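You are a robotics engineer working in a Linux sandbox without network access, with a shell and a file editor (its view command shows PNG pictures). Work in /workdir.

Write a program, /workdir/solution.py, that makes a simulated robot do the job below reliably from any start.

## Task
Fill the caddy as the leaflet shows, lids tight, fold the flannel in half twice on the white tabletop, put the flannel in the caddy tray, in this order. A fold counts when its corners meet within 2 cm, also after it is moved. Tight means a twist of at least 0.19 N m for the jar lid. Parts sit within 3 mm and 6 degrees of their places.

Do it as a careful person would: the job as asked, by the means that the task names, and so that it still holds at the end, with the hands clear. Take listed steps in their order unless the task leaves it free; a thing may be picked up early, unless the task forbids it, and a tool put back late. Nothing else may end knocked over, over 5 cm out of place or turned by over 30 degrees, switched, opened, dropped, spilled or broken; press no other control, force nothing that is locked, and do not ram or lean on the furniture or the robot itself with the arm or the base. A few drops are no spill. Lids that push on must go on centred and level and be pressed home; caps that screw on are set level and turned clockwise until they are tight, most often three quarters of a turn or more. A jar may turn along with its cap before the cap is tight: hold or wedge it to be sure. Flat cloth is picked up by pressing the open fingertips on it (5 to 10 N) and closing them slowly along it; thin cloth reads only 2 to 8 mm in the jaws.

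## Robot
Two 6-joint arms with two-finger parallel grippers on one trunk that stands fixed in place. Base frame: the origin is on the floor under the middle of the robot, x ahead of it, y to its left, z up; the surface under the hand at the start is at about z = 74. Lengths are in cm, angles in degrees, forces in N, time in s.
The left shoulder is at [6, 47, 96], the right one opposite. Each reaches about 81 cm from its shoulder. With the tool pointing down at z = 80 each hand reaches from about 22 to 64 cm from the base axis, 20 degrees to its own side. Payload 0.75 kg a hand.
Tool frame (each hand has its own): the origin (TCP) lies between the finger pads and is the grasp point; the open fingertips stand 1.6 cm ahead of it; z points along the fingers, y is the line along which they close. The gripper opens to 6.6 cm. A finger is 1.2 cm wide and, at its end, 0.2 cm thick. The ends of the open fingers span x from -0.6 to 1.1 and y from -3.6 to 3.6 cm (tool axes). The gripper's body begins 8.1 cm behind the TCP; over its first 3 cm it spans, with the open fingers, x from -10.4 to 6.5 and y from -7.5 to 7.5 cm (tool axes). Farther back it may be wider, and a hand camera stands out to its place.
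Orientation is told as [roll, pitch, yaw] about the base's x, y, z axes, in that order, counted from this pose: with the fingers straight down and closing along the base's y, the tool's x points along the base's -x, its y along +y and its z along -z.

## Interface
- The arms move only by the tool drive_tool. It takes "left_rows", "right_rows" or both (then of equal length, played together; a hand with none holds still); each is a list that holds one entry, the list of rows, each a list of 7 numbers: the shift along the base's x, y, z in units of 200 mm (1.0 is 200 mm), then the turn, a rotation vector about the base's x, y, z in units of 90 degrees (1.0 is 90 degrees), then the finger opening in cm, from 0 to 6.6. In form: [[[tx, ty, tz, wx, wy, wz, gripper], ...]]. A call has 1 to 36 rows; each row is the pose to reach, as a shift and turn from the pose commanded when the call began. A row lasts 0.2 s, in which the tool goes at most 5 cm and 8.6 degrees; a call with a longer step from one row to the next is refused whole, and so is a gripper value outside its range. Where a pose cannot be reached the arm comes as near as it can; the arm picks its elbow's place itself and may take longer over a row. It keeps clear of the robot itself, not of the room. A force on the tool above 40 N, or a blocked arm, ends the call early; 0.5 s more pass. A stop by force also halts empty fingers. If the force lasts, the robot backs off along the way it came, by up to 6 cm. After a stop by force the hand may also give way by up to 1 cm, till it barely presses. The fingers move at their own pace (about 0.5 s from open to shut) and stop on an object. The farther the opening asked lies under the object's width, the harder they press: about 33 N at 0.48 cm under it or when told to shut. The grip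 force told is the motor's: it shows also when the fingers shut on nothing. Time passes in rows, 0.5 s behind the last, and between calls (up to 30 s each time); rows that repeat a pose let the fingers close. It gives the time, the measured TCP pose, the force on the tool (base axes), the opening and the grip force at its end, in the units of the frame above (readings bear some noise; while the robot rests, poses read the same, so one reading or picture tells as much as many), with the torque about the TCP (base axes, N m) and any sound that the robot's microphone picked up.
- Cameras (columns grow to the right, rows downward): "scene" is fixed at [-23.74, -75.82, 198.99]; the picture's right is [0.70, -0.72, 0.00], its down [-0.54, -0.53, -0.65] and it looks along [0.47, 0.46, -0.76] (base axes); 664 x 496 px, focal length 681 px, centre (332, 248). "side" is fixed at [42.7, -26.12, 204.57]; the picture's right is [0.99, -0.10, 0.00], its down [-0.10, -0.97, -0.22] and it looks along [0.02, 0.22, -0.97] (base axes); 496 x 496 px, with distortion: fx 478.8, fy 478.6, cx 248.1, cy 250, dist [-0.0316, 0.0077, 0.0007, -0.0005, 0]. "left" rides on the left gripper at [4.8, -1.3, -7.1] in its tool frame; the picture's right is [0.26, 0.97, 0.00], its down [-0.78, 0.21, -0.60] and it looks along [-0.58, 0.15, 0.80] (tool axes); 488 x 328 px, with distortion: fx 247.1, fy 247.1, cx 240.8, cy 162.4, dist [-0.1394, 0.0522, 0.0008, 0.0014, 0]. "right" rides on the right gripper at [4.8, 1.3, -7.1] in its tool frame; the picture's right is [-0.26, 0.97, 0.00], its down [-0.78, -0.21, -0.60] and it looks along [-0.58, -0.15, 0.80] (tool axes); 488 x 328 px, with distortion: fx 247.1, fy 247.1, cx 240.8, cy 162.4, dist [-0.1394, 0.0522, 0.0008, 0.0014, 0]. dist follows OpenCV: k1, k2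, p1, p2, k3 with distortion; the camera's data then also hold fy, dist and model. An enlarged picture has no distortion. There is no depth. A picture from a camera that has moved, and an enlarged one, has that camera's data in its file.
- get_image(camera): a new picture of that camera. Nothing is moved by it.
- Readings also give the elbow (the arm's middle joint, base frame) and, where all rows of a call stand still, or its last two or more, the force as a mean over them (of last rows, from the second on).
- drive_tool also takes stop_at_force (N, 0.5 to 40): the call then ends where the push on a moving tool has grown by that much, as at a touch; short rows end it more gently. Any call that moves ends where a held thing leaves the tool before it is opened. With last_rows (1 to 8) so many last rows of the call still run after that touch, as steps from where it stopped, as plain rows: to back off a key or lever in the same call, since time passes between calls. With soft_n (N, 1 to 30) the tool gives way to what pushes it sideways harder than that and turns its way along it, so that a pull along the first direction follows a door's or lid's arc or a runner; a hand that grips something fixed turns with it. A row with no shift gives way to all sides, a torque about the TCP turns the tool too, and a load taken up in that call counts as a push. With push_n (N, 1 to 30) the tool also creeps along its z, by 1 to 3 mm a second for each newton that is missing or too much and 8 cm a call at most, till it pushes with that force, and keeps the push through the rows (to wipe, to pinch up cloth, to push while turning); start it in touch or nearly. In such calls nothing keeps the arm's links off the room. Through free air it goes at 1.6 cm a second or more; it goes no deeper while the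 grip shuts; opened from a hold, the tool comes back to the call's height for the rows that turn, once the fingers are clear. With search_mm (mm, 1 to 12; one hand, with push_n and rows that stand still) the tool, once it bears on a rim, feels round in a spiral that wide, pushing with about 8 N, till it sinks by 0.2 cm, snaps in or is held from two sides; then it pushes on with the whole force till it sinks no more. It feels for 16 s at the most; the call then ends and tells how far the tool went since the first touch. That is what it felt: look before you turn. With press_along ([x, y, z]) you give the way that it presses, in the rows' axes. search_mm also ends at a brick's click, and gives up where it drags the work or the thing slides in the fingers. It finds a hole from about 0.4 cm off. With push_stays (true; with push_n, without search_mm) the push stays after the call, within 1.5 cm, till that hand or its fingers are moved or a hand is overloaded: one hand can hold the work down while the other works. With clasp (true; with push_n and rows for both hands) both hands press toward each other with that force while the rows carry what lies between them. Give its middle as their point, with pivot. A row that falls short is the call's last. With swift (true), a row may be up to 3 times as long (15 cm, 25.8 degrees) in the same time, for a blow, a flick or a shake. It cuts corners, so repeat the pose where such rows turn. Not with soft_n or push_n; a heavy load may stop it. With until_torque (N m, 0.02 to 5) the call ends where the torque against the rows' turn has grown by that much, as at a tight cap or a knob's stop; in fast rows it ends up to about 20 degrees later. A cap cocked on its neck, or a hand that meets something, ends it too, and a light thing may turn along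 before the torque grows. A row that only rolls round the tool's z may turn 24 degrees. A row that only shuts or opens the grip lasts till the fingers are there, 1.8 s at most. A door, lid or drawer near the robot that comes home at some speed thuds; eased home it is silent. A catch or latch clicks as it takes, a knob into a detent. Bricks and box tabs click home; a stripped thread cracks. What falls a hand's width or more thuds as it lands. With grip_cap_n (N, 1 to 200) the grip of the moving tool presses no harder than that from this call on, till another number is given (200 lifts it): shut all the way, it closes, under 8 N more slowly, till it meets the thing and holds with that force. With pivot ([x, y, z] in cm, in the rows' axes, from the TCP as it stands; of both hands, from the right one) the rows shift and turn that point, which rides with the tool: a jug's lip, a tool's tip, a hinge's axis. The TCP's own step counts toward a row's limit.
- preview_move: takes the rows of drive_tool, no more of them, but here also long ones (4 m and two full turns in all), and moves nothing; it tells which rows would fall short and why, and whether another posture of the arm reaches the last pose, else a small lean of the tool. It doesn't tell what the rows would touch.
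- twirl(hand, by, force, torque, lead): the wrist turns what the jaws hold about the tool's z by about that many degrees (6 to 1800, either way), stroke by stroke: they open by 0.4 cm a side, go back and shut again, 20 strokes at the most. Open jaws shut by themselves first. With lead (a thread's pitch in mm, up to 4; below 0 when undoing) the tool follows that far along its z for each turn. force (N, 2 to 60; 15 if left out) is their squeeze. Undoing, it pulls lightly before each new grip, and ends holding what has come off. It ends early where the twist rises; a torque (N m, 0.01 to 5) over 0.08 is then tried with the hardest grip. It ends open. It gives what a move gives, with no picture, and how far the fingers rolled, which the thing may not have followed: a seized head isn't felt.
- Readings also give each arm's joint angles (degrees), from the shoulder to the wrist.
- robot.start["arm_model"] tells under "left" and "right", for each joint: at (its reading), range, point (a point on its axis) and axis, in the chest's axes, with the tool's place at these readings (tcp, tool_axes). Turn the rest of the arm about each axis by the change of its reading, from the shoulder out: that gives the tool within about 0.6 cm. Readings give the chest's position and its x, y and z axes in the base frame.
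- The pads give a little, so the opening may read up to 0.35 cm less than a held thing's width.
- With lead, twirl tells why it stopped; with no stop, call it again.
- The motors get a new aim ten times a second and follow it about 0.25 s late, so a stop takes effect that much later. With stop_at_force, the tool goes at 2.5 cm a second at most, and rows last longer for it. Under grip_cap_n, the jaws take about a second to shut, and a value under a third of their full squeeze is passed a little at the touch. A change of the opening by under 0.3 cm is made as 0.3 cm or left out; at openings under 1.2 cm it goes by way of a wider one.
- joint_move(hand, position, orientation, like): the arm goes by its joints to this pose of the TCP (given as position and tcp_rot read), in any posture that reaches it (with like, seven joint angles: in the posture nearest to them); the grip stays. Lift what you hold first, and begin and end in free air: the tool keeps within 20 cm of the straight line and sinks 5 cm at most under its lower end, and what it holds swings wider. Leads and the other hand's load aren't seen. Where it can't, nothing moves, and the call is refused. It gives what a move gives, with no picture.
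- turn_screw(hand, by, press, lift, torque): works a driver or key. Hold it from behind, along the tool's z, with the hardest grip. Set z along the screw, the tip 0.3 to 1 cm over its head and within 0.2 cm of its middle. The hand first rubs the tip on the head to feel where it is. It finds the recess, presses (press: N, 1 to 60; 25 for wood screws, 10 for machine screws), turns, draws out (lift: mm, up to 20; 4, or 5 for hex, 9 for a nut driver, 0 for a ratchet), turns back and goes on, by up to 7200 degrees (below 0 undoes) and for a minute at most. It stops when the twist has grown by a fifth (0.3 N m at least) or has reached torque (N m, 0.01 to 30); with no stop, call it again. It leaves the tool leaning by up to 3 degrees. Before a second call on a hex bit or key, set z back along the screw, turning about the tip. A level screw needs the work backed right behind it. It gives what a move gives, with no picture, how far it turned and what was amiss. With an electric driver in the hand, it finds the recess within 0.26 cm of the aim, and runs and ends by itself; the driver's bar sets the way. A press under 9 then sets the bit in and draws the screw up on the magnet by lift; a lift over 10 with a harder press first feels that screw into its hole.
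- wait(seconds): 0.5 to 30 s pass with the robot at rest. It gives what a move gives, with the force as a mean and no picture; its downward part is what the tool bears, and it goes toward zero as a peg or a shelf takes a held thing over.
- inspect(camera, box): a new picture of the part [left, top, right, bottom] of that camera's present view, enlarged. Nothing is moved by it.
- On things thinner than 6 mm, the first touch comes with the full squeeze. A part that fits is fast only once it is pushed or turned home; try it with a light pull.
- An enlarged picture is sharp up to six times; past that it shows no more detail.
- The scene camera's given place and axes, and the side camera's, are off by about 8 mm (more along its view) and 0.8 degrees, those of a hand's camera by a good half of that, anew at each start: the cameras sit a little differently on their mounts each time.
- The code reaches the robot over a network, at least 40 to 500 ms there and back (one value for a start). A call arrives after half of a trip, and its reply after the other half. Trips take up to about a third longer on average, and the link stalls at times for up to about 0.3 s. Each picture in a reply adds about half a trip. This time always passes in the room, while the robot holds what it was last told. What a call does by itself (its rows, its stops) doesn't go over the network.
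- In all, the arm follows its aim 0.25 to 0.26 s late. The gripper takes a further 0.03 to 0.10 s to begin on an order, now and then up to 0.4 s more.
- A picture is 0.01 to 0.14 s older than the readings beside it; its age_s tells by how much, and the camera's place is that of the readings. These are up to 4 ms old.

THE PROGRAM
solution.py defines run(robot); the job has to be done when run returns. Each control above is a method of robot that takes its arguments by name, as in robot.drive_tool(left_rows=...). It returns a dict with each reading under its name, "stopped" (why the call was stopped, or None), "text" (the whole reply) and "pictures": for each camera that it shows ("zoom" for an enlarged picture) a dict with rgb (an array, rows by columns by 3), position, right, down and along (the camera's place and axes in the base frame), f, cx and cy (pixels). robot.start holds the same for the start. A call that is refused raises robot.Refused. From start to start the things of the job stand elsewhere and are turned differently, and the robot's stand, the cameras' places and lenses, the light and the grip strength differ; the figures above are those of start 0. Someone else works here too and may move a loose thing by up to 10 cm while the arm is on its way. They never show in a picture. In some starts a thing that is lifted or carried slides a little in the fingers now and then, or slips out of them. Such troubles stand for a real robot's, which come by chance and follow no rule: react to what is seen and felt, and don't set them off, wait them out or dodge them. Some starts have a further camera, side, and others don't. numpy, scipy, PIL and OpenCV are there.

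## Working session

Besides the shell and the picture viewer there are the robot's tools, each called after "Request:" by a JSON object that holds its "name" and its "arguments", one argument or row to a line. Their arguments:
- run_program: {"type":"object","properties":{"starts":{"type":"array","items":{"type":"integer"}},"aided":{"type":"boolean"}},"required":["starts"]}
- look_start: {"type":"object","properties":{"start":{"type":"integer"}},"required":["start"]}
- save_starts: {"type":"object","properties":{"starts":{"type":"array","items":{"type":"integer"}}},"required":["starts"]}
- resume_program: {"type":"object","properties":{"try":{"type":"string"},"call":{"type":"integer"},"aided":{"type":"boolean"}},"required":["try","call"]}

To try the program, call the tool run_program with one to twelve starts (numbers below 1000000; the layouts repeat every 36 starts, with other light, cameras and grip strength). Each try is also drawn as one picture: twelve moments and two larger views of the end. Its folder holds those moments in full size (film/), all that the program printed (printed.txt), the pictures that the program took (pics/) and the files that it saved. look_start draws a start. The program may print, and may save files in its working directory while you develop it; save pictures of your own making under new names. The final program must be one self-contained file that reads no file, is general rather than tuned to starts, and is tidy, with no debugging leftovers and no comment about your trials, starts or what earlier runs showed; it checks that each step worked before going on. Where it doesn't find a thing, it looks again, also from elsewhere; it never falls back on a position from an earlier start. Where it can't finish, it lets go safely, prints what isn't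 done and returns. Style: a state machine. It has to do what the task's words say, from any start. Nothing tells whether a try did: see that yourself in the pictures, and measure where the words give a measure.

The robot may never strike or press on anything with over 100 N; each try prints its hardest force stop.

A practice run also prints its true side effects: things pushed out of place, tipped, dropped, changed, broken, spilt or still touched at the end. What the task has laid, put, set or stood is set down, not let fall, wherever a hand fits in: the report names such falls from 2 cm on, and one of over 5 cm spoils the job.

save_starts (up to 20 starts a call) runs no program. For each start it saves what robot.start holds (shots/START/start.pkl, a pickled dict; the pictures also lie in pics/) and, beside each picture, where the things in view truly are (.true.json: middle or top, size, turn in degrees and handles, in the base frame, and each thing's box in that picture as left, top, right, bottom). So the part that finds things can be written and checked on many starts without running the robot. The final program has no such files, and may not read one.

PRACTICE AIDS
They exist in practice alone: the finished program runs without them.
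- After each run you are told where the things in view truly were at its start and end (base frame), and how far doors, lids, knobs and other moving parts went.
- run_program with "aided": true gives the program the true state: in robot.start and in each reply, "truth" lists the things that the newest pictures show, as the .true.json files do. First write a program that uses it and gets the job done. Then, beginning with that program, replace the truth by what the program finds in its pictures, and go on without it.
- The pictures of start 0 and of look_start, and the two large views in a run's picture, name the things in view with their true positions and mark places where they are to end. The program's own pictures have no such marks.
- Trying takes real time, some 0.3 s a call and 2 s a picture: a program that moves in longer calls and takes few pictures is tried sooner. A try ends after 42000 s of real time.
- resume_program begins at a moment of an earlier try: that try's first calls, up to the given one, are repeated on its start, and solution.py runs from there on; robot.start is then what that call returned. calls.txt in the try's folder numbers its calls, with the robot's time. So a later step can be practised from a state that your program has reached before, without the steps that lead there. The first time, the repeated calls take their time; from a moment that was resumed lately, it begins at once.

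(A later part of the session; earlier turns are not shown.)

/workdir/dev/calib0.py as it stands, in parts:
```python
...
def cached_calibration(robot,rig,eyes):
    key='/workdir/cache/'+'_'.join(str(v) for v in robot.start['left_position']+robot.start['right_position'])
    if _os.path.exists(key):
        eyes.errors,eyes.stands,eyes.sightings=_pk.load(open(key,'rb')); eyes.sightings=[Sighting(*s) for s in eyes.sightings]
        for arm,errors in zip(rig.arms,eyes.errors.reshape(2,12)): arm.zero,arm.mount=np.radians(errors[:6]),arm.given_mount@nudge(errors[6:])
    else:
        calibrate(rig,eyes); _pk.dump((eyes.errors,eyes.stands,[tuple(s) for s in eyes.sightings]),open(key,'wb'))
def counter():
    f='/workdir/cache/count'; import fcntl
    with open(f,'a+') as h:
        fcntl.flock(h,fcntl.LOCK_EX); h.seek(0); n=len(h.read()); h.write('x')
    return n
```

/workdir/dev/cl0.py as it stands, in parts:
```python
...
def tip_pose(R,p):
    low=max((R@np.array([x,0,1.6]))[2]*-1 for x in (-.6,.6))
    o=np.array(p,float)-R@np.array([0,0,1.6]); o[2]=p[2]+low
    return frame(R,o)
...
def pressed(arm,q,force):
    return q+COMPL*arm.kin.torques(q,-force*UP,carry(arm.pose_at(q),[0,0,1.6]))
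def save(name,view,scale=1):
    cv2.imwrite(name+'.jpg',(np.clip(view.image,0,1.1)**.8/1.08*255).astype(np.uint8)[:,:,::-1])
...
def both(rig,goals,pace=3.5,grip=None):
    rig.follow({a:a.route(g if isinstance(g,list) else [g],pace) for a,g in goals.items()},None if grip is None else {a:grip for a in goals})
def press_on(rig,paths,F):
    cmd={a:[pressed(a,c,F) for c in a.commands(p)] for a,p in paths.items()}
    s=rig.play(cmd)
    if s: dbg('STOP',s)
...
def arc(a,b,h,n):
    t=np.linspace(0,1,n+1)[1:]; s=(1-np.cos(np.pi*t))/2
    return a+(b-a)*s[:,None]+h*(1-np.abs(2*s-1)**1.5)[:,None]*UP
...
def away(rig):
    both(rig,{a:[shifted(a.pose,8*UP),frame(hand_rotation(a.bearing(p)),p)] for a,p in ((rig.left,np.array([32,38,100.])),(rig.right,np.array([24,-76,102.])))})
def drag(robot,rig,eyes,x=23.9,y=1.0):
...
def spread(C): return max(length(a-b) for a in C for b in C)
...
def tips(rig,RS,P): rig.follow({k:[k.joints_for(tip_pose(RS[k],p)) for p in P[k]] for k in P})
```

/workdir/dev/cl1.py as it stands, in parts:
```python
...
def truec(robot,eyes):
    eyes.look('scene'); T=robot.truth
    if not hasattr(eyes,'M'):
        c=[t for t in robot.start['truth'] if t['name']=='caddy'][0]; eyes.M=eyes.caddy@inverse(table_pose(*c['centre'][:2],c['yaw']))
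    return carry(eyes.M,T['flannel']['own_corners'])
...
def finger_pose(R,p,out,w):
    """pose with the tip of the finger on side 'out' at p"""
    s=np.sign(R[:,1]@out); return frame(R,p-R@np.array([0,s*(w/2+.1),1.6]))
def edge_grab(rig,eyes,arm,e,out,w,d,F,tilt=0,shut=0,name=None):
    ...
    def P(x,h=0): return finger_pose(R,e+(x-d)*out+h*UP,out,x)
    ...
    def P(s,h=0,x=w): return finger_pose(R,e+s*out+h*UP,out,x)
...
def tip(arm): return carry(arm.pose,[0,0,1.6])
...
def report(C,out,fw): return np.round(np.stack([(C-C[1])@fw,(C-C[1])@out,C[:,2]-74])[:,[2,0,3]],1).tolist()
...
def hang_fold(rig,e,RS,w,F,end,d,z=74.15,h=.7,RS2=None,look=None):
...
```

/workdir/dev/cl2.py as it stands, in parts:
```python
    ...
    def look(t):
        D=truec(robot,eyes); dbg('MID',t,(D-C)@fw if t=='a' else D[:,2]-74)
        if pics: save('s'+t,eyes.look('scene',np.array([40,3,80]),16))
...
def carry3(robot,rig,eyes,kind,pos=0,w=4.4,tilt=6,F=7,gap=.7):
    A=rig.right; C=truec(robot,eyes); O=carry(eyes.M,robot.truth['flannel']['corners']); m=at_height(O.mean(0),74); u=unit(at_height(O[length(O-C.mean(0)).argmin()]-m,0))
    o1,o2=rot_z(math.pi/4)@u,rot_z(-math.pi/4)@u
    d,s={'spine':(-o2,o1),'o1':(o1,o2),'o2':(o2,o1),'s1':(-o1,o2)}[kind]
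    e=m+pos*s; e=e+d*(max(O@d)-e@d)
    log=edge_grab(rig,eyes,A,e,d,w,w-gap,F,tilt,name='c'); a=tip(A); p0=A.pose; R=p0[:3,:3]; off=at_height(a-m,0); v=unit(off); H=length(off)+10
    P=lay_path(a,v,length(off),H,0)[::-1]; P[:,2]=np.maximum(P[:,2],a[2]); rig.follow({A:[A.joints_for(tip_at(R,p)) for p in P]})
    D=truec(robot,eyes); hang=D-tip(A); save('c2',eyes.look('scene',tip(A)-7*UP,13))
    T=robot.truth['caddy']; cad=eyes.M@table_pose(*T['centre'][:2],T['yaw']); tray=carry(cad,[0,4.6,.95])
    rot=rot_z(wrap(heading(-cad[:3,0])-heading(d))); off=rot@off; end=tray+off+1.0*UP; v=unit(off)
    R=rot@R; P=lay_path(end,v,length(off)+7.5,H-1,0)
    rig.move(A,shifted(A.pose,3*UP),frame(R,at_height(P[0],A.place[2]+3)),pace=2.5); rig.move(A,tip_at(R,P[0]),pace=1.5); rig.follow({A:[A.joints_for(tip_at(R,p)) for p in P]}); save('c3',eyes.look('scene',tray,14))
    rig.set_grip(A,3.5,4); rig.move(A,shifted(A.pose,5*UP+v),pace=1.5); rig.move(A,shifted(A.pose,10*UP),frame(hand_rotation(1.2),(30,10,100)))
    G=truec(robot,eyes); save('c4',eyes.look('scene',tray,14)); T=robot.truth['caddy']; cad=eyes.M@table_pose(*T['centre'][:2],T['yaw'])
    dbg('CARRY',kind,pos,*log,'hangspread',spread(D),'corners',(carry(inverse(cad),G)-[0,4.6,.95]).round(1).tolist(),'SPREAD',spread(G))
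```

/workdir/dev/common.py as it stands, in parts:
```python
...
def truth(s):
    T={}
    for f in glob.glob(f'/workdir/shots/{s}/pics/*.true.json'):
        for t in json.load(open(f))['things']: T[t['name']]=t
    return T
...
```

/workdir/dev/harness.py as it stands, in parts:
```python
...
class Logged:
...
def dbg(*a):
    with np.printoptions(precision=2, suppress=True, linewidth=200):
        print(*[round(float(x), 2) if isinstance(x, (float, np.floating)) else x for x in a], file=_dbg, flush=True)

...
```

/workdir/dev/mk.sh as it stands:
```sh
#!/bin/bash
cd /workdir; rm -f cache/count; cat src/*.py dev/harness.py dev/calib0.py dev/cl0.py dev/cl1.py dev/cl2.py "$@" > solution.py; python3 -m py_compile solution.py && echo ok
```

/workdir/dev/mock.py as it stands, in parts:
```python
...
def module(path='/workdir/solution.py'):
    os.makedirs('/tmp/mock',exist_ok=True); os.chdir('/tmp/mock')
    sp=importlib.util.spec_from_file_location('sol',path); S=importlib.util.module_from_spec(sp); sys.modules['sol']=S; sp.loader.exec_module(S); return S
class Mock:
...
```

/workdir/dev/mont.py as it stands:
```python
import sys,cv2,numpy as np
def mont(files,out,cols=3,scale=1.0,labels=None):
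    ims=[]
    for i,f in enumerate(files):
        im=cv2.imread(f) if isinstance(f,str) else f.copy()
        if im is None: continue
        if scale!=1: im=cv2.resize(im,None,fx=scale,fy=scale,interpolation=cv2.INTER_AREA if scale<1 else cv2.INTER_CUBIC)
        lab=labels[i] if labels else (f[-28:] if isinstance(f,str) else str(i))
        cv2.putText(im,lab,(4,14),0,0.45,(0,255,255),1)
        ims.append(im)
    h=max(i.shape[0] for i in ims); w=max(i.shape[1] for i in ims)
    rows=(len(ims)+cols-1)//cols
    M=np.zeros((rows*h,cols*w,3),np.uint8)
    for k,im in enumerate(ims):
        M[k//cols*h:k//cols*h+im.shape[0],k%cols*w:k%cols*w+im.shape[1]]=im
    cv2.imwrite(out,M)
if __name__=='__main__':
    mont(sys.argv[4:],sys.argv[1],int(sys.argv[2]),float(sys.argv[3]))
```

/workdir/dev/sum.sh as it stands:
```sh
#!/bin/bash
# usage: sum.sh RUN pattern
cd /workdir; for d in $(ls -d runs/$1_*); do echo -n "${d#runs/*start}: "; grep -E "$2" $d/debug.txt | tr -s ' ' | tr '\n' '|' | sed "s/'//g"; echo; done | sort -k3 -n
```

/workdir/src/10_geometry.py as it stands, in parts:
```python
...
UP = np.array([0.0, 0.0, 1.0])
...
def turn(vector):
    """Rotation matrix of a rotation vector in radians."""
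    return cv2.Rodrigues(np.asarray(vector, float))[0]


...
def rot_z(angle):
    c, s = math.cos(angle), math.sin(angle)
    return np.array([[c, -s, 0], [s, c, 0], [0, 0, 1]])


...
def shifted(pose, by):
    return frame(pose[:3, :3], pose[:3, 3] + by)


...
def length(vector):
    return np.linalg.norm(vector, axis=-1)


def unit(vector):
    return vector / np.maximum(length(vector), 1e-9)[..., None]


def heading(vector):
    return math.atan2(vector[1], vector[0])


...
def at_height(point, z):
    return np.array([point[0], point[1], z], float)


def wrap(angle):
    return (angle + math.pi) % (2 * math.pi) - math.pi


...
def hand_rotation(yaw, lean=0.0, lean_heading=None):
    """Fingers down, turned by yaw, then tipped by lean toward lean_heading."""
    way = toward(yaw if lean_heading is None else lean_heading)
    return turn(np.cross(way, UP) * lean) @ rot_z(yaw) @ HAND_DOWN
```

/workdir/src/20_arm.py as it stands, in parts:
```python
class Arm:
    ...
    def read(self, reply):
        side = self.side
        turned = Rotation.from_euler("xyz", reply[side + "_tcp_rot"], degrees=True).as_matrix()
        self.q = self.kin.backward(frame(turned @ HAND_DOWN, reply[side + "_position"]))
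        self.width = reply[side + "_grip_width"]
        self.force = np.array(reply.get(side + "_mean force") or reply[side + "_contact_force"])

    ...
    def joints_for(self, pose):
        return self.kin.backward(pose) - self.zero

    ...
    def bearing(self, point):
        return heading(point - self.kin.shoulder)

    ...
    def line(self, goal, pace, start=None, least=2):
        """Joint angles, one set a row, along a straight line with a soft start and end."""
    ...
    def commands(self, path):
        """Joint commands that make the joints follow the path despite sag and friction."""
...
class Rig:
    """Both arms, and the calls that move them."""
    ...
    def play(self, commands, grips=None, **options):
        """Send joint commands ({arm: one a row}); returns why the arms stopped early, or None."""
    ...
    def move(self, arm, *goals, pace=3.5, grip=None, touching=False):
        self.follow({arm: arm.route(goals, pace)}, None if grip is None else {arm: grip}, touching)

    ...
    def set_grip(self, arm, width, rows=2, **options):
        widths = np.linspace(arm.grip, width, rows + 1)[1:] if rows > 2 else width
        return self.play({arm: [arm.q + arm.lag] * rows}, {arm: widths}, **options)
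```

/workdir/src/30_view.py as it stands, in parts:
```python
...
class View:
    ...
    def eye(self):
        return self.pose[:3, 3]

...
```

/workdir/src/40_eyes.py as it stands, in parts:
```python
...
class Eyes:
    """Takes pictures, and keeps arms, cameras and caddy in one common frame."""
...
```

View /workdir/view/m.png

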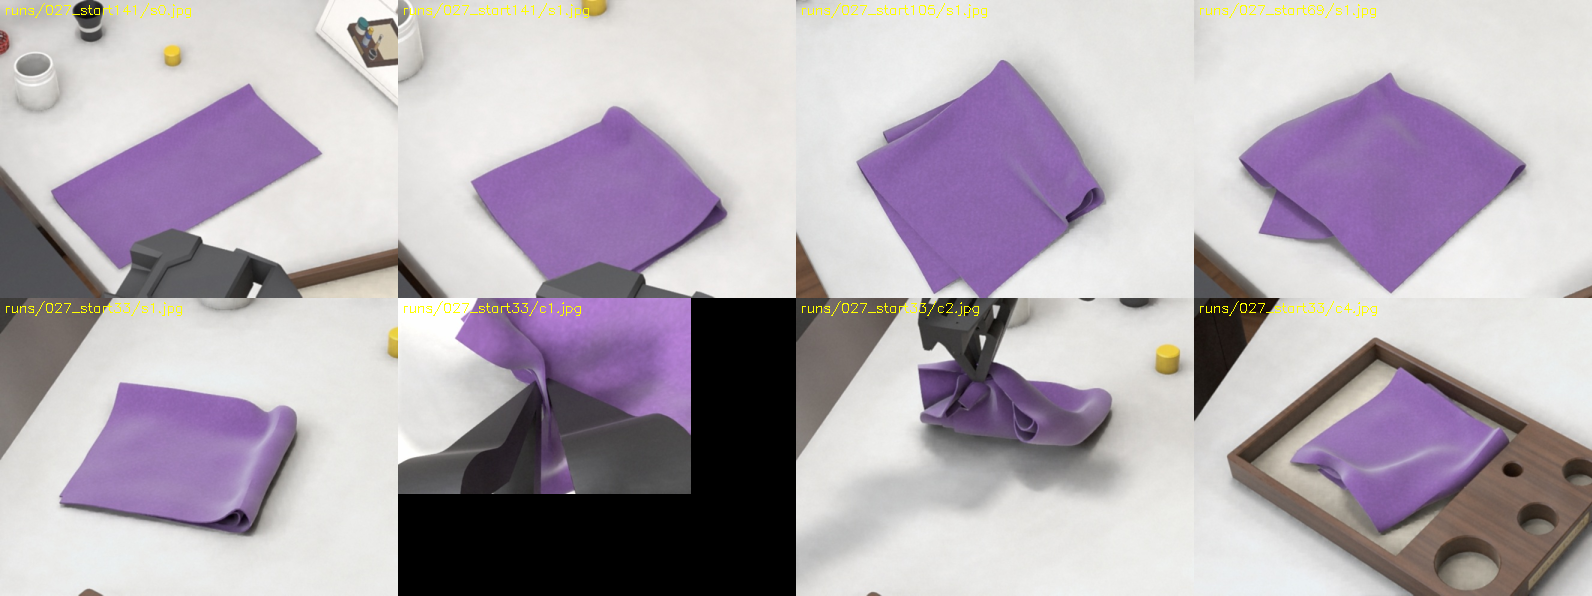

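```bash
cd /workdir
cat >> dev/cl2.py <<'E'
def fold_a(robot,rig,eyes,xend=43,yend=2,off=-.15):
    L,Rr=rig.left,rig.right
    C=drag(robot,rig,eyes,27); lean=math.radians(14); along=unit(at_height(C[3]+C[0]-C[2]-C[1],0))
    both(rig,{k:shifted(k.pose,6*UP) for k in rig.arms})
    hang_fold(rig,{L:(C[3]+C[0])/2-3.3*along+off*X,Rr:(C[2]+C[1])/2+3.3*along+off*X},{L:hand_rotation(heading(-along),lean),Rr:hand_rotation(heading(along),lean)},4.2,7,np.array([xend,yend,0]),X,RS2={L:hand_rotation(-math.pi/2,lean),Rr:hand_rotation(math.pi/2,lean)})
    away(rig); C=truec(robot,eyes); dbg('GAP1',(C[3]-C[0])[:2],(C[2]-C[1])[:2]); return C
def page(robot,rig,eyes,C,side=7.4,w=4.8,tilt=4,rel='air',k=0.0,h=2.2,F=7):
    L=rig.left; out=unit(at_height(C[0]+C[3]-C[1]-C[2],0)); fw=np.cross(out,UP)
    c=C[[0,3]]; e=c.mean(0)+side*fw; e=e+out*(max(c@out)-e@out)
    log=edge_grab(rig,eyes,L,e,out,w,w-.7,F,tilt); a=tip(L); hem=w-.7
    def target(D): return at_height(D[[1,2]].mean(0)+side*fw+(hem+k)*out,74+h)
    b=target(C); span=length((b-a)[:2]); P=arc(a,b+2.0*UP+1.5*out,.42*span,20)
    R=hand_rotation(heading(fw),math.radians(8),heading(-out))
    tips(rig,{L:R},{L:P[:10]}); E=truec(robot,eyes); top=E[[0,3]]-tip(L); save('p0',eyes.look('scene',tip(L)-5*UP,13))
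    tips(rig,{L:R},{L:P[10:]}); E=truec(robot,eyes); b=target(E)
    rig.move(L,tip_pose(R,b),pace=1.2); E=truec(robot,eyes); save('p1',eyes.look('scene',b+2*out,12))
    rig.set_grip(L,4.0 if rel=='wipe' else 5.5,4)
    if rel=='wipe': rig.move(L,tip_pose(R,b-(hem+3)*out+.1*UP),pace=1.2)
    rig.move(L,shifted(L.pose,5*UP-1*out),pace=1.5); away(rig)
    G=truec(robot,eyes); save('s1',eyes.look('scene',b+3*out,12))
    dbg('FOLD2',*log,'top',top.round(1).tolist(),'held',report(E,out,fw),'end',report(G,out,fw),'SPREAD',spread(G))
    return G
E
python3 - <<'E'
p='/workdir/dev/cl2.py'; s=open(p).read()
s=s.replace("rot=rot_z(wrap(heading(-cad[:3,0])-heading(d)))","rot=rot_z(min((wrap(heading(t)-heading(d)) for t in (cad[:3,0],-cad[:3,0],cad[:3,1])),key=abs))")
open(p,'w').write(s)
E
cat > dev/exp19.py <<'E'
FV=[dict(side=s,w=w,rel=r,h=h,k=-.8) for r,h in (('air',2.2),('wipe',1.1)) for s,w in ((7.4,3.8),(7.4,4.8),(6,4.2))]
def main(robot):
    robot=Logged(robot); n=counter(); rig=Rig(robot); eyes=Eyes(rig); cached_calibration(robot,rig,eyes); dbg('VAR',n,*FV[n%6].values())
    G=page(robot,rig,eyes,fold_a(robot,rig,eyes),**FV[n%6])
    carry3(robot,rig,eyes,'o2',pos=0,w=4.8,tilt=6)
E
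dev/mk.sh dev/exp19.py
```

```text
ok
```

Request:
{"name": "run_program", "arguments": {
  "starts": [33,69,105,141,177,213],
  "aided": true
}}

```text
start 33: the program ran to its end; ended at 64 s after 29 calls; force stops 0; side effects: flannel is still touched; picture: runs/028_start33/film.png
truly, at the start (base frame, cm): caddy middle [46.9, -31.0, 75.5], turned 70.0 degrees; soaking jar middle [32.6, 28.0, 76.8], turned -9.0 degrees; ring sieve middle [32.9, 40.0, 76.3], turned 20.0 degrees; silver wash bottle middle [48.6, 54.4, 78.5], turned 135.0 degrees; eye loupe middle [44.2, 34.2, 76.2], turned -122.0 degrees; ring brush middle [26.3, 32.2, 78.5], turned -59.0 degrees; jar lid middle [54.0, 41.6, 74.7], turned 42.0 degrees; bottle cap middle [50.0, 23.3, 75.0], turned -127.0 degrees; flannel middle [47.0, 6.3, 74.2], its own corners [[30.8, 19.1, 74.1], [33.7, -9.3, 74.3], [63.2, -6.6, 74.1], [60.5, 21.9, 74.1]], 97% lying open; white tabletop top [56.2, 7.5, 74.0], turned -90.0 degrees; caddy tray top [42.6, -29.5, 74.8], turned 70.0 degrees
truly, at the end (base frame, cm): caddy middle [46.9, -31.0, 75.5], turned 70.0 degrees; soaking jar middle [32.6, 28.0, 76.8], turned -9.0 degrees; ring sieve middle [32.9, 40.0, 76.3], turned 20.0 degrees; silver wash bottle middle [48.6, 54.4, 78.5], turned 135.0 degrees; eye loupe middle [44.2, 34.2, 76.2], turned -122.0 degrees; ring brush middle [26.3, 32.2, 78.5], turned -59.0 degrees; jar lid middle [54.0, 41.6, 74.7], turned 42.0 degrees; bottle cap middle [50.0, 23.3, 75.0], turned -127.0 degrees; flannel middle [37.4, -4.7, 75.2], its own corners [[33.1, -12.3, 75.7], [30.6, -12.8, 74.5], [30.4, -12.6, 74.1], [32.1, -9.3, 78.5]], 26% lying open; white tabletop top [56.2, 7.5, 74.0],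 turned -90.0 degrees; caddy tray top [42.6, -29.5, 74.8], turned 70.0 degrees; leaflet middle [77.1, -4.9, 87.3], turned -91.0 degrees

start 69: the program ran to its end; ended at 63 s after 30 calls; force stops 0; side effects: flannel is still touched; picture: runs/028_start69/film.png
truly, at the start (base frame, cm): caddy middle [46.9, -31.1, 75.5], turned 70.0 degrees; soaking jar middle [32.6, 27.9, 76.8], turned -9.0 degrees; ring sieve middle [32.9, 40.0, 76.3], turned 20.0 degrees; silver wash bottle middle [48.6, 54.3, 78.5], turned 135.0 degrees; eye loupe middle [44.2, 34.2, 76.2], turned -122.0 degrees; ring brush middle [26.3, 32.2, 78.5], turned -59.0 degrees; jar lid middle [54.0, 41.6, 74.7], turned 42.0 degrees; bottle cap middle [50.0, 23.3, 75.0], turned -127.0 degrees; flannel middle [47.0, 6.3, 74.2], its own corners [[30.8, 19.1, 74.1], [33.6, -9.3, 74.3], [63.2, -6.6, 74.1], [60.5, 21.9, 74.1]], 97% lying open; white tabletop top [56.2, 7.5, 74.0], turned -90.0 degrees; caddy tray top [42.6, -29.5, 74.8], turned 70.0 degrees
truly, at the end (base frame, cm): caddy middle [46.9, -31.1, 75.5], turned 70.0 degrees; soaking jar middle [32.6, 27.9, 76.8], turned -9.0 degrees; ring sieve middle [32.9, 40.0, 76.3], turned 20.0 degrees; silver wash bottle middle [48.6, 54.3, 78.5], turned 135.0 degrees; eye loupe middle [44.2, 34.2, 76.2], turned -122.0 degrees; ring brush middle [26.3, 32.2, 78.5], turned -59.0 degrees; jar lid middle [54.0, 41.6, 74.7], turned 42.0 degrees; bottle cap middle [50.0, 23.3, 75.0], turned -127.0 degrees; flannel middle [37.9, -4.8, 75.1], its own corners [[31.4, -10.9, 78.1], [30.3, -12.0, 74.4], [31.1, -12.4, 74.1], [31.3, -9.7, 77.6]], 26% lying open; white tabletop top [56.2, 7.5, 74.0], turned -90.0 degrees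; caddy tray top [42.6, -29.5, 74.8], turned 70.0 degrees; leaflet middle [77.1, -5.0, 87.3], turned -91.0 degrees

start 105: the program ran to its end; ended at 63 s after 29 calls; force stops 0; side effects: flannel is still touched; picture: runs/028_start105/film.png
truly, at the start (base frame, cm): caddy middle [46.9, -31.1, 75.5], turned 70.0 degrees; soaking jar middle [32.6, 27.9, 76.8], turned -9.0 degrees; ring sieve middle [32.9, 40.0, 76.3], turned 20.0 degrees; silver wash bottle middle [48.6, 54.3, 78.5], turned 135.0 degrees; eye loupe middle [44.2, 34.2, 76.2], turned -122.0 degrees; ring brush middle [26.3, 32.2, 78.5], turned -59.0 degrees; jar lid middle [54.0, 41.6, 74.7], turned 42.0 degrees; bottle cap middle [50.0, 23.3, 75.0], turned -127.0 degrees; flannel middle [47.0, 6.3, 74.2], its own corners [[30.8, 19.1, 74.1], [33.6, -9.3, 74.3], [63.2, -6.6, 74.1], [60.5, 21.9, 74.1]], 97% lying open; white tabletop top [56.2, 7.5, 74.0], turned -90.0 degrees; caddy tray top [42.6, -29.5, 74.8], turned 70.0 degrees
truly, at the end (base frame, cm): caddy middle [46.9, -31.1, 75.5], turned 70.0 degrees; soaking jar middle [32.6, 27.9, 76.8], turned -9.0 degrees; ring sieve middle [32.9, 40.0, 76.3], turned 20.0 degrees; silver wash bottle middle [48.6, 54.3, 78.5], turned 135.0 degrees; eye loupe middle [44.2, 34.2, 76.2], turned -122.0 degrees; ring brush middle [26.3, 32.2, 78.5], turned -59.0 degrees; jar lid middle [54.0, 41.6, 74.7], turned 42.0 degrees; bottle cap middle [50.0, 23.3, 75.0], turned -127.0 degrees; flannel middle [36.3, -2.5, 75.0], its own corners [[31.1, -10.7, 77.9], [29.6, -12.3, 74.4], [30.2, -12.2, 74.1], [27.5, 7.8, 74.1]], 33% lying open; white tabletop top [56.2, 7.5, 74.0], turned -90.0 degrees; caddy tray top [42.6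, -29.5, 74.8], turned 70.0 degrees; leaflet middle [77.1, -5.0, 87.3], turned -91.0 degrees

start 141: the program ran to its end; ended at 69 s after 29 calls; force stops 0; side effects: flannel is still touched; picture: runs/028_start141/film.png
truly, at the start (base frame, cm): caddy middle [46.9, -31.1, 75.5], turned 70.0 degrees; soaking jar middle [32.6, 27.9, 76.8], turned -9.0 degrees; ring sieve middle [32.9, 40.0, 76.3], turned 20.0 degrees; silver wash bottle middle [48.6, 54.3, 78.5], turned 135.0 degrees; eye loupe middle [44.2, 34.2, 76.2], turned -122.0 degrees; ring brush middle [26.3, 32.2, 78.5], turned -59.0 degrees; jar lid middle [54.0, 41.6, 74.7], turned 42.0 degrees; bottle cap middle [50.0, 23.3, 75.0], turned -127.0 degrees; flannel middle [47.0, 6.3, 74.2], its own corners [[30.8, 19.1, 74.1], [33.6, -9.3, 74.3], [63.2, -6.6, 74.1], [60.5, 21.9, 74.1]], 97% lying open; white tabletop top [56.2, 7.5, 74.0], turned -90.0 degrees; caddy tray top [42.6, -29.5, 74.8], turned 70.0 degrees
truly, at the end (base frame, cm): caddy middle [46.9, -31.1, 75.5], turned 70.0 degrees; soaking jar middle [32.6, 27.9, 76.8], turned -9.0 degrees; ring sieve middle [32.9, 40.0, 76.3], turned 20.0 degrees; silver wash bottle middle [48.6, 54.3, 78.5], turned 135.0 degrees; eye loupe middle [44.2, 34.2, 76.2], turned -122.0 degrees; ring brush middle [26.3, 32.2, 78.5], turned -59.0 degrees; jar lid middle [54.0, 41.6, 74.7], turned 42.0 degrees; bottle cap middle [50.0, 23.3, 75.0], turned -127.0 degrees; flannel middle [36.9, -4.7, 75.0], its own corners [[33.3, -5.3, 79.4], [30.0, -12.6, 74.4], [30.3, -12.7, 74.1], [33.1, -5.4, 76.9]], 27% lying open; white tabletop top [56.2, 7.5, 74.0], turned -90.0 degrees; caddy tray top [42.6, -29.5, 74.8], turned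 70.0 degrees; leaflet middle [77.1, -5.0, 87.3], turned -91.0 degrees

start 177: the program ran to its end; ended at 66 s after 31 calls; force stops 0; side effects: flannel is still touched; picture: runs/028_start177/film.png
truly, at the start (base frame, cm): caddy middle [46.9, -31.1, 75.5], turned 70.0 degrees; soaking jar middle [32.6, 27.9, 76.8], turned -9.0 degrees; ring sieve middle [32.9, 40.0, 76.3], turned 20.0 degrees; silver wash bottle middle [48.6, 54.3, 78.5], turned 135.0 degrees; eye loupe middle [44.2, 34.2, 76.2], turned -122.0 degrees; ring brush middle [26.3, 32.2, 78.5], turned -59.0 degrees; jar lid middle [54.0, 41.6, 74.7], turned 42.0 degrees; bottle cap middle [50.0, 23.3, 75.0], turned -127.0 degrees; flannel middle [47.0, 6.3, 74.2], its own corners [[30.8, 19.1, 74.1], [33.6, -9.3, 74.3], [63.2, -6.6, 74.1], [60.5, 21.9, 74.1]], 97% lying open; white tabletop top [56.2, 7.5, 74.0], turned -90.0 degrees; caddy tray top [42.6, -29.5, 74.8], turned 70.0 degrees
truly, at the end (base frame, cm): caddy middle [46.9, -31.1, 75.5], turned 70.0 degrees; soaking jar middle [32.6, 27.9, 76.8], turned -9.0 degrees; ring sieve middle [32.9, 40.0, 76.3], turned 20.0 degrees; silver wash bottle middle [48.6, 54.3, 78.5], turned 135.0 degrees; eye loupe middle [44.2, 34.2, 76.2], turned -122.0 degrees; ring brush middle [26.3, 32.2, 78.5], turned -59.0 degrees; jar lid middle [54.0, 41.6, 74.7], turned 42.0 degrees; bottle cap middle [50.0, 23.3, 75.0], turned -127.0 degrees; flannel middle [37.3, -5.1, 74.9], its own corners [[31.3, -8.3, 77.6], [30.0, -12.4, 74.4], [30.6, -12.4, 74.1], [33.0, -5.5, 76.7]], 26% lying open; white tabletop top [56.2, 7.5, 74.0], turned -90.0 degrees; caddy tray top [42.6, -29.5, 74.8], turned 70.0 degrees; leaflet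 middle [77.1, -5.0, 87.3], turned -91.0 degrees

start 213: the program ran to its end; ended at 66 s after 31 calls; force stops 0; side effects: flannel is still touched; picture: runs/028_start213/film.png
truly, at the start (base frame, cm): caddy middle [46.9, -31.0, 75.5], turned 70.0 degrees; soaking jar middle [32.6, 28.0, 76.8], turned -9.0 degrees; ring sieve middle [32.9, 40.0, 76.3], turned 20.0 degrees; silver wash bottle middle [48.6, 54.4, 78.5], turned 135.0 degrees; eye loupe middle [44.2, 34.2, 76.2], turned -122.0 degrees; ring brush middle [26.3, 32.2, 78.5], turned -59.0 degrees; jar lid middle [54.0, 41.6, 74.7], turned 42.0 degrees; bottle cap middle [50.0, 23.3, 75.0], turned -127.0 degrees; flannel middle [47.0, 6.3, 74.2], its own corners [[30.8, 19.1, 74.1], [33.7, -9.3, 74.3], [63.2, -6.6, 74.1], [60.5, 21.9, 74.1]], 97% lying open; white tabletop top [56.2, 7.5, 74.0], turned -90.0 degrees; caddy tray top [42.6, -29.5, 74.8], turned 70.0 degrees
truly, at the end (base frame, cm): caddy middle [46.9, -31.0, 75.5], turned 70.0 degrees; soaking jar middle [32.6, 28.0, 76.8], turned -9.0 degrees; ring sieve middle [32.9, 40.0, 76.3], turned 20.0 degrees; silver wash bottle middle [48.6, 54.4, 78.5], turned 135.0 degrees; eye loupe middle [44.2, 34.2, 76.2], turned -122.0 degrees; ring brush middle [26.3, 32.2, 78.5], turned -59.0 degrees; jar lid middle [54.0, 41.6, 74.7], turned 42.0 degrees; bottle cap middle [50.0, 23.3, 75.0], turned -127.0 degrees; flannel middle [38.5, -4.4, 75.0], its own corners [[32.4, -10.8, 76.4], [32.7, -13.8, 74.5], [32.2, -13.3, 74.1], [31.6, -8.0, 77.7]], 29% lying open; white tabletop top [56.2, 7.5, 74.0], turned -90.0 degrees; caddy tray top [42.6, -29.5, 74.8], turned 70.0 degrees; leaflet middle [77.1, -4.9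, 87.3], turned -91.0 degrees
```

```bash
cd /workdir; dev/sum.sh 028 'VAR|GAP1|FOLD2|CARRY|STOP|Error|Trouble' | sed 's/, /,/g'; python3 dev/mont.py view/m.png 6 0.42 runs/028_*/p0.jpg runs/028_*/s1.jpg runs/028_*/c4.jpg
```

```text
69: VAR 0 7.4 3.8 air 2.2 -0.8|GAP1 [ 0.6 -0. ] [ 0.7 -0.11]| raise Trouble(stop)|<run_path>.Trouble: a hand is out of reach|
33: VAR 1 7.4 4.8 air 2.2 -0.8|GAP1 [1. 0.59] [-0.2 0.2]| raise Trouble(stop)|<run_path>.Trouble: a hand is out of reach|
177: VAR 2 6 4.2 air 2.2 -0.8|GAP1 [0.8 0.09] [ 0.6 -0.11]| raise Trouble(stop)|<run_path>.Trouble: a hand is out of reach|
105: VAR 3 7.4 3.8 wipe 1.1 -0.8|GAP1 [0.7 0.09] [0.6 0.1]| raise Trouble(stop)|<run_path>.Trouble: a hand is out of reach|
213: VAR 4 7.4 4.8 wipe 1.1 -0.8|GAP1 [0.11 0.7 ] [-0.6 0.4]| raise Trouble(stop)|<run_path>.Trouble: a hand is out of reach|
141: VAR 5 6 4.2 wipe 1.1 -0.8|GAP1 [0.6 0.19] [ 0.2 -0. ]| raise Trouble(stop)|<run_path>.Trouble: a hand is out of reach|[ WARN:0@0.022] global loadsave.cpp:275 findDecoder imread_('runs/028_*/s1.jpg'): can't open/read file: check file path/integrity
[ WARN:0@0.022] global loadsave.cpp:275 findDecoder imread_('runs/028_*/c4.jpg'): can't open/read file: check file path/integrity
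```

```bash
cd /workdir; python3 - <<'E'
p='/workdir/dev/cl2.py'; s=open(p).read()
s=s.replace("R=hand_rotation(heading(fw),math.radians(8),heading(-out))","R=hand_rotation(heading(fw),math.radians(fwd),heading(-out))").replace("k=0.0,h=2.2,F=7):","k=0.0,h=2.2,F=7,fwd=20):").replace("def fold_a(robot,rig,eyes,xend=43,yend=2,","def fold_a(robot,rig,eyes,xend=42,yend=6.5,")
open(p,'w').write(s)
E
cat > dev/dry.py <<'E'
import sys; sys.path.insert(0,'/workdir/dev')
from mock import *
import inspect
S=module(); T=common.truth(33); N=int(sys.argv[1]) if len(sys.argv)>1 else 1
for n in range(N):
    m=Mock(S); m.truth=T; S.Logged=lambda r:r; S.counter=lambda:n; S.save=lambda *a:None; S.dbg=lambda *a:None
    st={'C':np.array(common.truth(33)['flannel']['own_corners'])}
    def cal(r,rig,eyes): eyes.M=np.eye(4); eyes.look=lambda *a,**k:None
    S.cached_calibration=cal; S.truec=S.corners_true=lambda r,e:st['C'].copy()
    if n==0: orig={k:getattr(S,k) for k in ('drag','hang_fold','rotate_strip','page','page2') if hasattr(S,k)}
    def drag(r,rig,e,x=23.9,y=1.0):
        orig['drag'](r,rig,e,x,y); st['C']=np.array([[x,y+14.5,74],[x,y-14.5,74],[x+29.7,y-14.5,74],[x+29.7,y+14.5,74]],float); return st['C'].copy()
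    def hf(rig,e,RS,w,F,end,d,*a,**k):
        orig['hang_fold'](rig,e,RS,w,F,end,d,*a,**k); x=end[0]-13.5*d[0]; st['C']=np.array([[x,end[1]+s*14.8,74] for s in (1,-1,-1,1)],float)
    def rs(rig,m0,h0,m1,h1,*a):
        orig['rotate_strip'](rig,m0,h0,m1,h1,*a); st['C']=(st['C']-m0)@S.rot_z(h1-h0).T+m1
    def wrap_page(name):
        def pg(r,rig,e,C,*a,**k):
            orig[name](r,rig,e,C,*a,**k); u=S.unit(C[0]-C[1]); f=np.cross(u,S.UP)*k.get('hand',1); st['C']=np.array([C[1]]*4)
            T['flannel']['corners']=[C[1],C[1]+14.8*u,C[1]+14.8*(u+f),C[1]+14.8*f]; return st['C'].copy()
        return pg
    S.drag,S.hang_fold,S.rotate_strip=drag,hf,rs
    for k in ('page','page2'):
        if k in orig: setattr(S,k,wrap_page(k))
    S.main(m); print('dry',n,'done')
E
dev/mk.sh dev/exp19.py; python3 dev/dry.py 4 | uniq | head -20; python3 dev/mont.py view/m.png 6 0.42 runs/028_*/p0.jpg
```

```text
ok
dry 0 done
dry 1 done
dry 2 done
REACH left [ 35.6 -12.3  81.2] [-61.  70.  22. -10.  71. -59.]
REACH left [ 35.5 -12.4  82. ] [-61.  70.  20. -10.  72. -59.]
REACH left [ 35.4 -12.2  84.7] [-61.  67.  20. -10.  75. -59.]
REACH left [ 35.4 -12.1  87.2] [-61.  65.  21. -10.  76. -59.]
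REACH left [ 35.3 -12.   89.6] [-61.  62.  22. -10.  77. -59.]
REACH left [ 35.  -11.5  92.1] [-61.  59.  22. -10.  79. -60.]
dry 3 done
```

View /workdir/view/m.png

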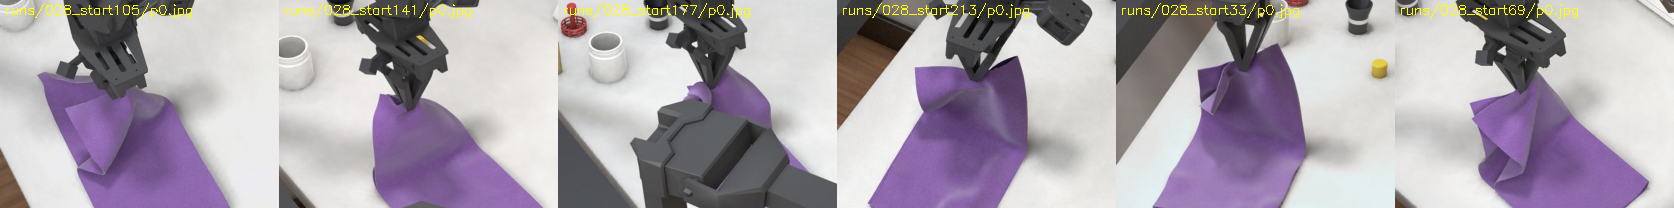

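```bash
cd /workdir
cat >> dev/cl2.py <<'E'
def study(robot,rig,eyes,arm,idx,kind,w,tilt,F,name,s=2.0,gap=.7):
    C=truec(robot,eyes); oth=[k for k in range(4) if k not in idx]; ax=unit(at_height(C[idx].mean(0)-C[oth].mean(0),0)); fw=np.cross(ax,UP); fw=fw*np.sign(fw[0])
    out={'short':ax,'diag':unit(ax-fw),'long':-fw}[kind]; e=C[idx].mean(0)+{'short':s*fw,'diag':0*fw,'long':-s*ax}[kind]; e=at_height(e+out*(max(C[idx]@out)-e@out),74.05)
    yaw=wrap(heading(out)-math.pi/2); yaw=yaw if abs(wrap(yaw-arm.bearing(e)))<math.pi/2 else wrap(yaw+math.pi)
    R=hand_rotation(yaw,math.radians(tilt),heading(-out)); d=w-gap
    def P(x,h=0): return finger_pose(R,e+(x-d)*out+h*UP,out,x)
    rig.move(arm,P(w,7),P(w,2.4),grip=w); rig.move(arm,P(w,1),pace=1); press_on(rig,{arm:arm.line(P(w),1.0)},F); log=[]
    def note(k):
        if arm.side=='left' and k: save(name+str(k),eyes.look('scene',e-2*out+UP,5))
        D=truec(robot,eyes)[idx]-e; log.append('%.1f:'%arm.width+'/'.join('%.1f,%.1f'%(p@out+d,p[2]) for p in D))
    st=np.array([1,.7,.45,.2,0])*w
    for k,(a,b) in enumerate(zip(st,st[1:])):
        ws=np.linspace(a,b,4)[1:]; cs=[pressed(arm,c,F) for c in arm.commands([arm.joints_for(P(x)) for x in ws])]
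        if rig.play({arm:cs},{arm:ws}): log.append('stop'); rig.play({arm:cs[-1:]*3},{arm:b})
        note(k+1)
    rig.move(arm,P(0,4),pace=1.5); note(5); rig.move(arm,shifted(P(0,.6),.3*out),pace=1.5); rig.set_grip(arm,6.0,4); rig.move(arm,shifted(arm.pose,8*UP),pace=1.5); note(6)
    dbg('STUDY',kind,w,tilt,F,*log)
E
cat > dev/exp20.py <<'E'
SV=[('short',4.4,4,7),('diag',4.4,4,7),('short',4.4,14,6),('diag',4.4,14,6),('short',3.0,8,6),('diag',5.6,8,6),('short',5.6,22,5),('diag',3.2,8,6)]
def main(robot):
    robot=Logged(robot); n=counter(); rig=Rig(robot); eyes=Eyes(rig); cached_calibration(robot,rig,eyes); dbg('VAR',n)
    fold_a(robot,rig,eyes,43,2)
    study(robot,rig,eyes,rig.left,[0,3],*SV[n%8],'a'); away(rig)
    study(robot,rig,eyes,rig.right,[1,2],*SV[(n+4)%8],'b')
E
dev/mk.sh dev/exp20.py; python3 dev/dry.py 4 | uniq | head -20
```

```text
ok
dry 0 done
dry 1 done
dry 2 done
dry 3 done
```

Request:
{"name": "run_program", "arguments": {
  "starts": [33,105,141,213],
  "aided": true
}}

```text
start 33: the program ran to its end; ended at 98 s after 64 calls; force stops 0; side effects: none; picture: runs/029_start33/film.png
truly, at the start (base frame, cm): caddy middle [46.9, -31.0, 75.5], turned 70.0 degrees; soaking jar middle [32.6, 28.0, 76.8], turned -9.0 degrees; ring sieve middle [32.9, 40.0, 76.3], turned 20.0 degrees; silver wash bottle middle [48.6, 54.4, 78.5], turned 135.0 degrees; eye loupe middle [44.2, 34.2, 76.2], turned -122.0 degrees; ring brush middle [26.3, 32.2, 78.5], turned -59.0 degrees; jar lid middle [54.0, 41.6, 74.7], turned 42.0 degrees; bottle cap middle [50.0, 23.3, 75.0], turned -127.0 degrees; flannel middle [47.0, 6.3, 74.2], its own corners [[30.8, 19.1, 74.1], [33.7, -9.3, 74.3], [63.2, -6.6, 74.1], [60.5, 21.9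, 74.1]], 97% lying open; white tabletop top [56.2, 7.5, 74.0], turned -90.0 degrees; caddy tray top [42.6, -29.5, 74.8], turned 70.0 degrees
truly, at the end (base frame, cm): caddy middle [46.9, -31.0, 75.5], turned 70.0 degrees; soaking jar middle [32.6, 28.0, 76.8], turned -9.0 degrees; ring sieve middle [32.9, 40.0, 76.3], turned 20.0 degrees; silver wash bottle middle [48.6, 54.4, 78.5], turned 135.0 degrees; eye loupe middle [44.2, 34.2, 76.2], turned -122.0 degrees; ring brush middle [26.3, 32.2, 78.5], turned -59.0 degrees; jar lid middle [54.0, 41.6, 74.7], turned 42.0 degrees; bottle cap middle [50.0, 23.3, 75.0], turned -127.0 degrees; flannel middle [37.4, 1.1, 74.3], its own corners [[30.8, 14.9, 74.5], [30.5, -13.3, 74.3], [31.8, -14.0, 74.1], [29.9, 15.1, 74.2]], 49% lying open; white tabletop top [56.2, 7.5, 74.0], turned -90.0 degrees; caddy tray top [42.6, -29.5, 74.8], turned 70.0 degrees; leaflet middle [77.1, -4.9, 87.3], turned -91.0 degrees

start 105: the program ran to its end; ended at 100 s after 63 calls; force stops 0; side effects: none; picture: runs/029_start105/film.png
truly, at the start (base frame, cm): caddy middle [46.9, -31.1, 75.5], turned 70.0 degrees; soaking jar middle [32.6, 27.9, 76.8], turned -9.0 degrees; ring sieve middle [32.9, 40.0, 76.3], turned 20.0 degrees; silver wash bottle middle [48.6, 54.3, 78.5], turned 135.0 degrees; eye loupe middle [44.2, 34.2, 76.2], turned -122.0 degrees; ring brush middle [26.3, 32.2, 78.5], turned -59.0 degrees; jar lid middle [54.0, 41.6, 74.7], turned 42.0 degrees; bottle cap middle [50.0, 23.3, 75.0], turned -127.0 degrees; flannel middle [47.0, 6.3, 74.2], its own corners [[30.8, 19.1, 74.1], [33.6, -9.3, 74.3], [63.2, -6.6, 74.1], [60.5, 21.9, 74.1]], 97% lying open; white tabletop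 top [56.2, 7.5, 74.0], turned -90.0 degrees; caddy tray top [42.6, -29.5, 74.8], turned 70.0 degrees
truly, at the end (base frame, cm): caddy middle [46.9, -31.1, 75.5], turned 70.0 degrees; soaking jar middle [32.6, 27.9, 76.8], turned -9.0 degrees; ring sieve middle [32.9, 40.0, 76.3], turned 20.0 degrees; silver wash bottle middle [48.6, 54.3, 78.5], turned 135.0 degrees; eye loupe middle [44.2, 34.2, 76.2], turned -122.0 degrees; ring brush middle [26.3, 32.2, 78.5], turned -59.0 degrees; jar lid middle [54.0, 41.6, 74.7], turned 42.0 degrees; bottle cap middle [50.0, 23.3, 75.0], turned -127.0 degrees; flannel middle [37.0, 2.8, 74.3], its own corners [[30.1, 17.2, 74.6], [29.5, -8.2, 74.3], [30.0, -11.2, 74.1], [30.2, 17.1, 74.2]], 50% lying open; white tabletop top [56.2, 7.5, 74.0], turned -90.0 degrees; caddy tray top [42.6, -29.5, 74.8], turned 70.0 degrees; leaflet middle [77.1, -5.0, 87.3], turned -91.0 degrees

start 141: the program ran to its end; ended at 115 s after 66 calls; force stops 1, the hardest at 47 N; side effects: none; picture: runs/029_start141/film.png
truly, at the start (base frame, cm): caddy middle [46.9, -31.1, 75.5], turned 70.0 degrees; soaking jar middle [32.6, 27.9, 76.8], turned -9.0 degrees; ring sieve middle [32.9, 40.0, 76.3], turned 20.0 degrees; silver wash bottle middle [48.6, 54.3, 78.5], turned 135.0 degrees; eye loupe middle [44.2, 34.2, 76.2], turned -122.0 degrees; ring brush middle [26.3, 32.2, 78.5], turned -59.0 degrees; jar lid middle [54.0, 41.6, 74.7], turned 42.0 degrees; bottle cap middle [50.0, 23.3, 75.0], turned -127.0 degrees; flannel middle [47.0, 6.3, 74.2], its own corners [[30.8, 19.1, 74.1], [33.6, -9.3, 74.3], [63.2, -6.6, 74.1], [60.5, 21.9, 74.1]], 97% lying open; white tabletop top [56.2, 7.5, 74.0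], turned -90.0 degrees; caddy tray top [42.6, -29.5, 74.8], turned 70.0 degrees
truly, at the end (base frame, cm): caddy middle [46.9, -31.1, 75.5], turned 70.0 degrees; soaking jar middle [32.6, 27.9, 76.8], turned -9.0 degrees; ring sieve middle [32.9, 40.0, 76.3], turned 20.0 degrees; silver wash bottle middle [48.6, 54.3, 78.5], turned 135.0 degrees; eye loupe middle [44.2, 34.2, 76.2], turned -122.0 degrees; ring brush middle [26.3, 32.2, 78.5], turned -59.0 degrees; jar lid middle [54.0, 41.6, 74.7], turned 42.0 degrees; bottle cap middle [50.0, 23.3, 75.0], turned -127.0 degrees; flannel middle [37.3, 1.5, 74.2], its own corners [[30.6, 15.6, 75.5], [31.0, -12.3, 74.3], [30.9, -12.8, 74.1], [31.9, 15.3, 74.1]], 52% lying open; white tabletop top [56.2, 7.5, 74.0], turned -90.0 degrees; caddy tray top [42.6, -29.5, 74.8], turned 70.0 degrees; leaflet middle [77.1, -5.0, 87.3], turned -91.0 degrees

start 213: the program ran to its end; ended at 114 s after 65 calls; force stops 0; side effects: none; picture: runs/029_start213/film.png
truly, at the start (base frame, cm): caddy middle [46.9, -31.0, 75.5], turned 70.0 degrees; soaking jar middle [32.6, 28.0, 76.8], turned -9.0 degrees; ring sieve middle [32.9, 40.0, 76.3], turned 20.0 degrees; silver wash bottle middle [48.6, 54.4, 78.5], turned 135.0 degrees; eye loupe middle [44.2, 34.2, 76.2], turned -122.0 degrees; ring brush middle [26.3, 32.2, 78.5], turned -59.0 degrees; jar lid middle [54.0, 41.6, 74.7], turned 42.0 degrees; bottle cap middle [50.0, 23.3, 75.0], turned -127.0 degrees; flannel middle [47.0, 6.3, 74.2], its own corners [[30.8, 19.1, 74.1], [33.7, -9.3, 74.3], [63.2, -6.6, 74.1], [60.5, 21.9, 74.1]], 97% lying open; white tabletop top [56.2, 7.5, 74.0], turned -90.0 degrees; caddy tray top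 [42.6, -29.5, 74.8], turned 70.0 degrees
truly, at the end (base frame, cm): caddy middle [46.9, -31.0, 75.5], turned 70.0 degrees; soaking jar middle [32.6, 28.0, 76.8], turned -9.0 degrees; ring sieve middle [32.9, 40.0, 76.3], turned 20.0 degrees; silver wash bottle middle [48.6, 54.4, 78.5], turned 135.0 degrees; eye loupe middle [44.2, 34.2, 76.2], turned -122.0 degrees; ring brush middle [26.3, 32.2, 78.5], turned -59.0 degrees; jar lid middle [54.0, 41.6, 74.7], turned 42.0 degrees; bottle cap middle [50.0, 23.3, 75.0], turned -127.0 degrees; flannel middle [36.7, 3.0, 74.3], its own corners [[29.4, 17.1, 75.3], [31.2, -10.9, 74.2], [31.5, -11.6, 74.3], [30.0, 17.1, 74.7]], 50% lying open; white tabletop top [56.2, 7.5, 74.0], turned -90.0 degrees; caddy tray top [42.6, -29.5, 74.8], turned 70.0 degrees; leaflet middle [77.1, -4.9, 87.3], turned -91.0 degrees
```

```bash
cd /workdir; grep -E 'STUDY|GAP1|Trouble|STOP' runs/029_*/debug.txt | sed 's#runs/029_start##;s#/debug.txt##'; python3 dev/mont.py view/m.png 6 0.5 runs/029_*/a?.jpg
```

```text
105:GAP1 [0.5 0.2] [ 0.2 -0. ]
105:STUDY short 4.4 14 6 3.2:3.5,0.2/3.7,0.0 2.2:3.4,0.2/3.5,0.0 0.9:1.3,0.2/1.0,0.0 0.2:-0.4,0.2/-0.2,0.0 0.2:1.2,3.5/1.9,0.0 6.0:4.3,0.5/4.2,0.2
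105:STUDY short 5.6 22 5 4.0:4.1,0.4/4.0,0.0 2.5:1.9,0.2/2.4,0.0 1.1:0.1,0.2/0.8,0.0 0.1:-0.4,0.0/0.3,-0.0 0.1:-0.1,2.7/1.3,0.0 6.0:0.6,0.2/3.6,0.0
141:GAP1 [0.5 0.1] [ 0.4 -0. ]
141:STUDY diag 4.4 14 6 3.4:3.7,0.0/3.4,0.0 stop 2.0:2.4,0.2/1.9,0.0 0.9:1.1,2.2/0.4,0.0 0.4:0.4,2.2/-0.3,0.0 0.3:0.2,6.5/-0.5,4.4 6.0:2.9,1.5/1.7,0.0
141:STUDY diag 3.2 8 6 2.5:2.9,0.2/2.5,0.0 1.3:1.1,0.4/1.1,0.0 0.6:0.2,0.2/-0.1,0.0 0.2:-0.3,0.2/-0.2,0.0 0.2:-0.3,4.2/1.9,0.0 6.0:1.5,0.2/1.9,0.0
213:GAP1 [ 0.5 -0. ] [0.7  0.09]
213:STUDY diag 4.4 4 7 3.1:3.1,0.7/2.9,0.2 2.0:1.9,1.7/1.8,0.7 0.8:0.0,2.2/0.4,1.2 0.2:-0.1,2.2/-0.1,1.2 0.2:-0.1,6.0/-0.1,5.2 6.0:4.0,1.4/3.5,0.7
213:STUDY diag 5.6 8 6 4.1:4.9,0.4/4.3,0.0 stop 2.6:2.1,0.8/2.2,0.5 1.1:0.7,1.0/0.6,0.9 0.2:-0.3,1.0/-0.3,0.8 0.2:-0.5,5.5/-0.5,5.0 6.0:2.9,0.2/3.2,0.2
33:GAP1 [-1.21 -0.99] [ 1.09 -1.11]
33:STUDY short 4.4 4 7 3.1:3.4,0.5/2.6,0.4 1.9:2.1,0.5/2.3,0.2 1.1:1.2,0.2/2.0,0.2 0.2:0.2,0.4/0.9,0.0 0.2:0.2,4.2/2.5,0.0 6.0:2.3,0.5/2.8,0.2
33:STUDY short 3.0 8 6 2.2:1.5,0.4/2.6,0.0 stop 1.4:0.9,0.0/1.9,0.0 0.6:2.2,0.2/2.9,0.0 0.0:2.2,0.4/2.9,0.0 0.0:2.2,0.2/2.9,0.0 6.0:2.2,0.2/2.9,0.0
```

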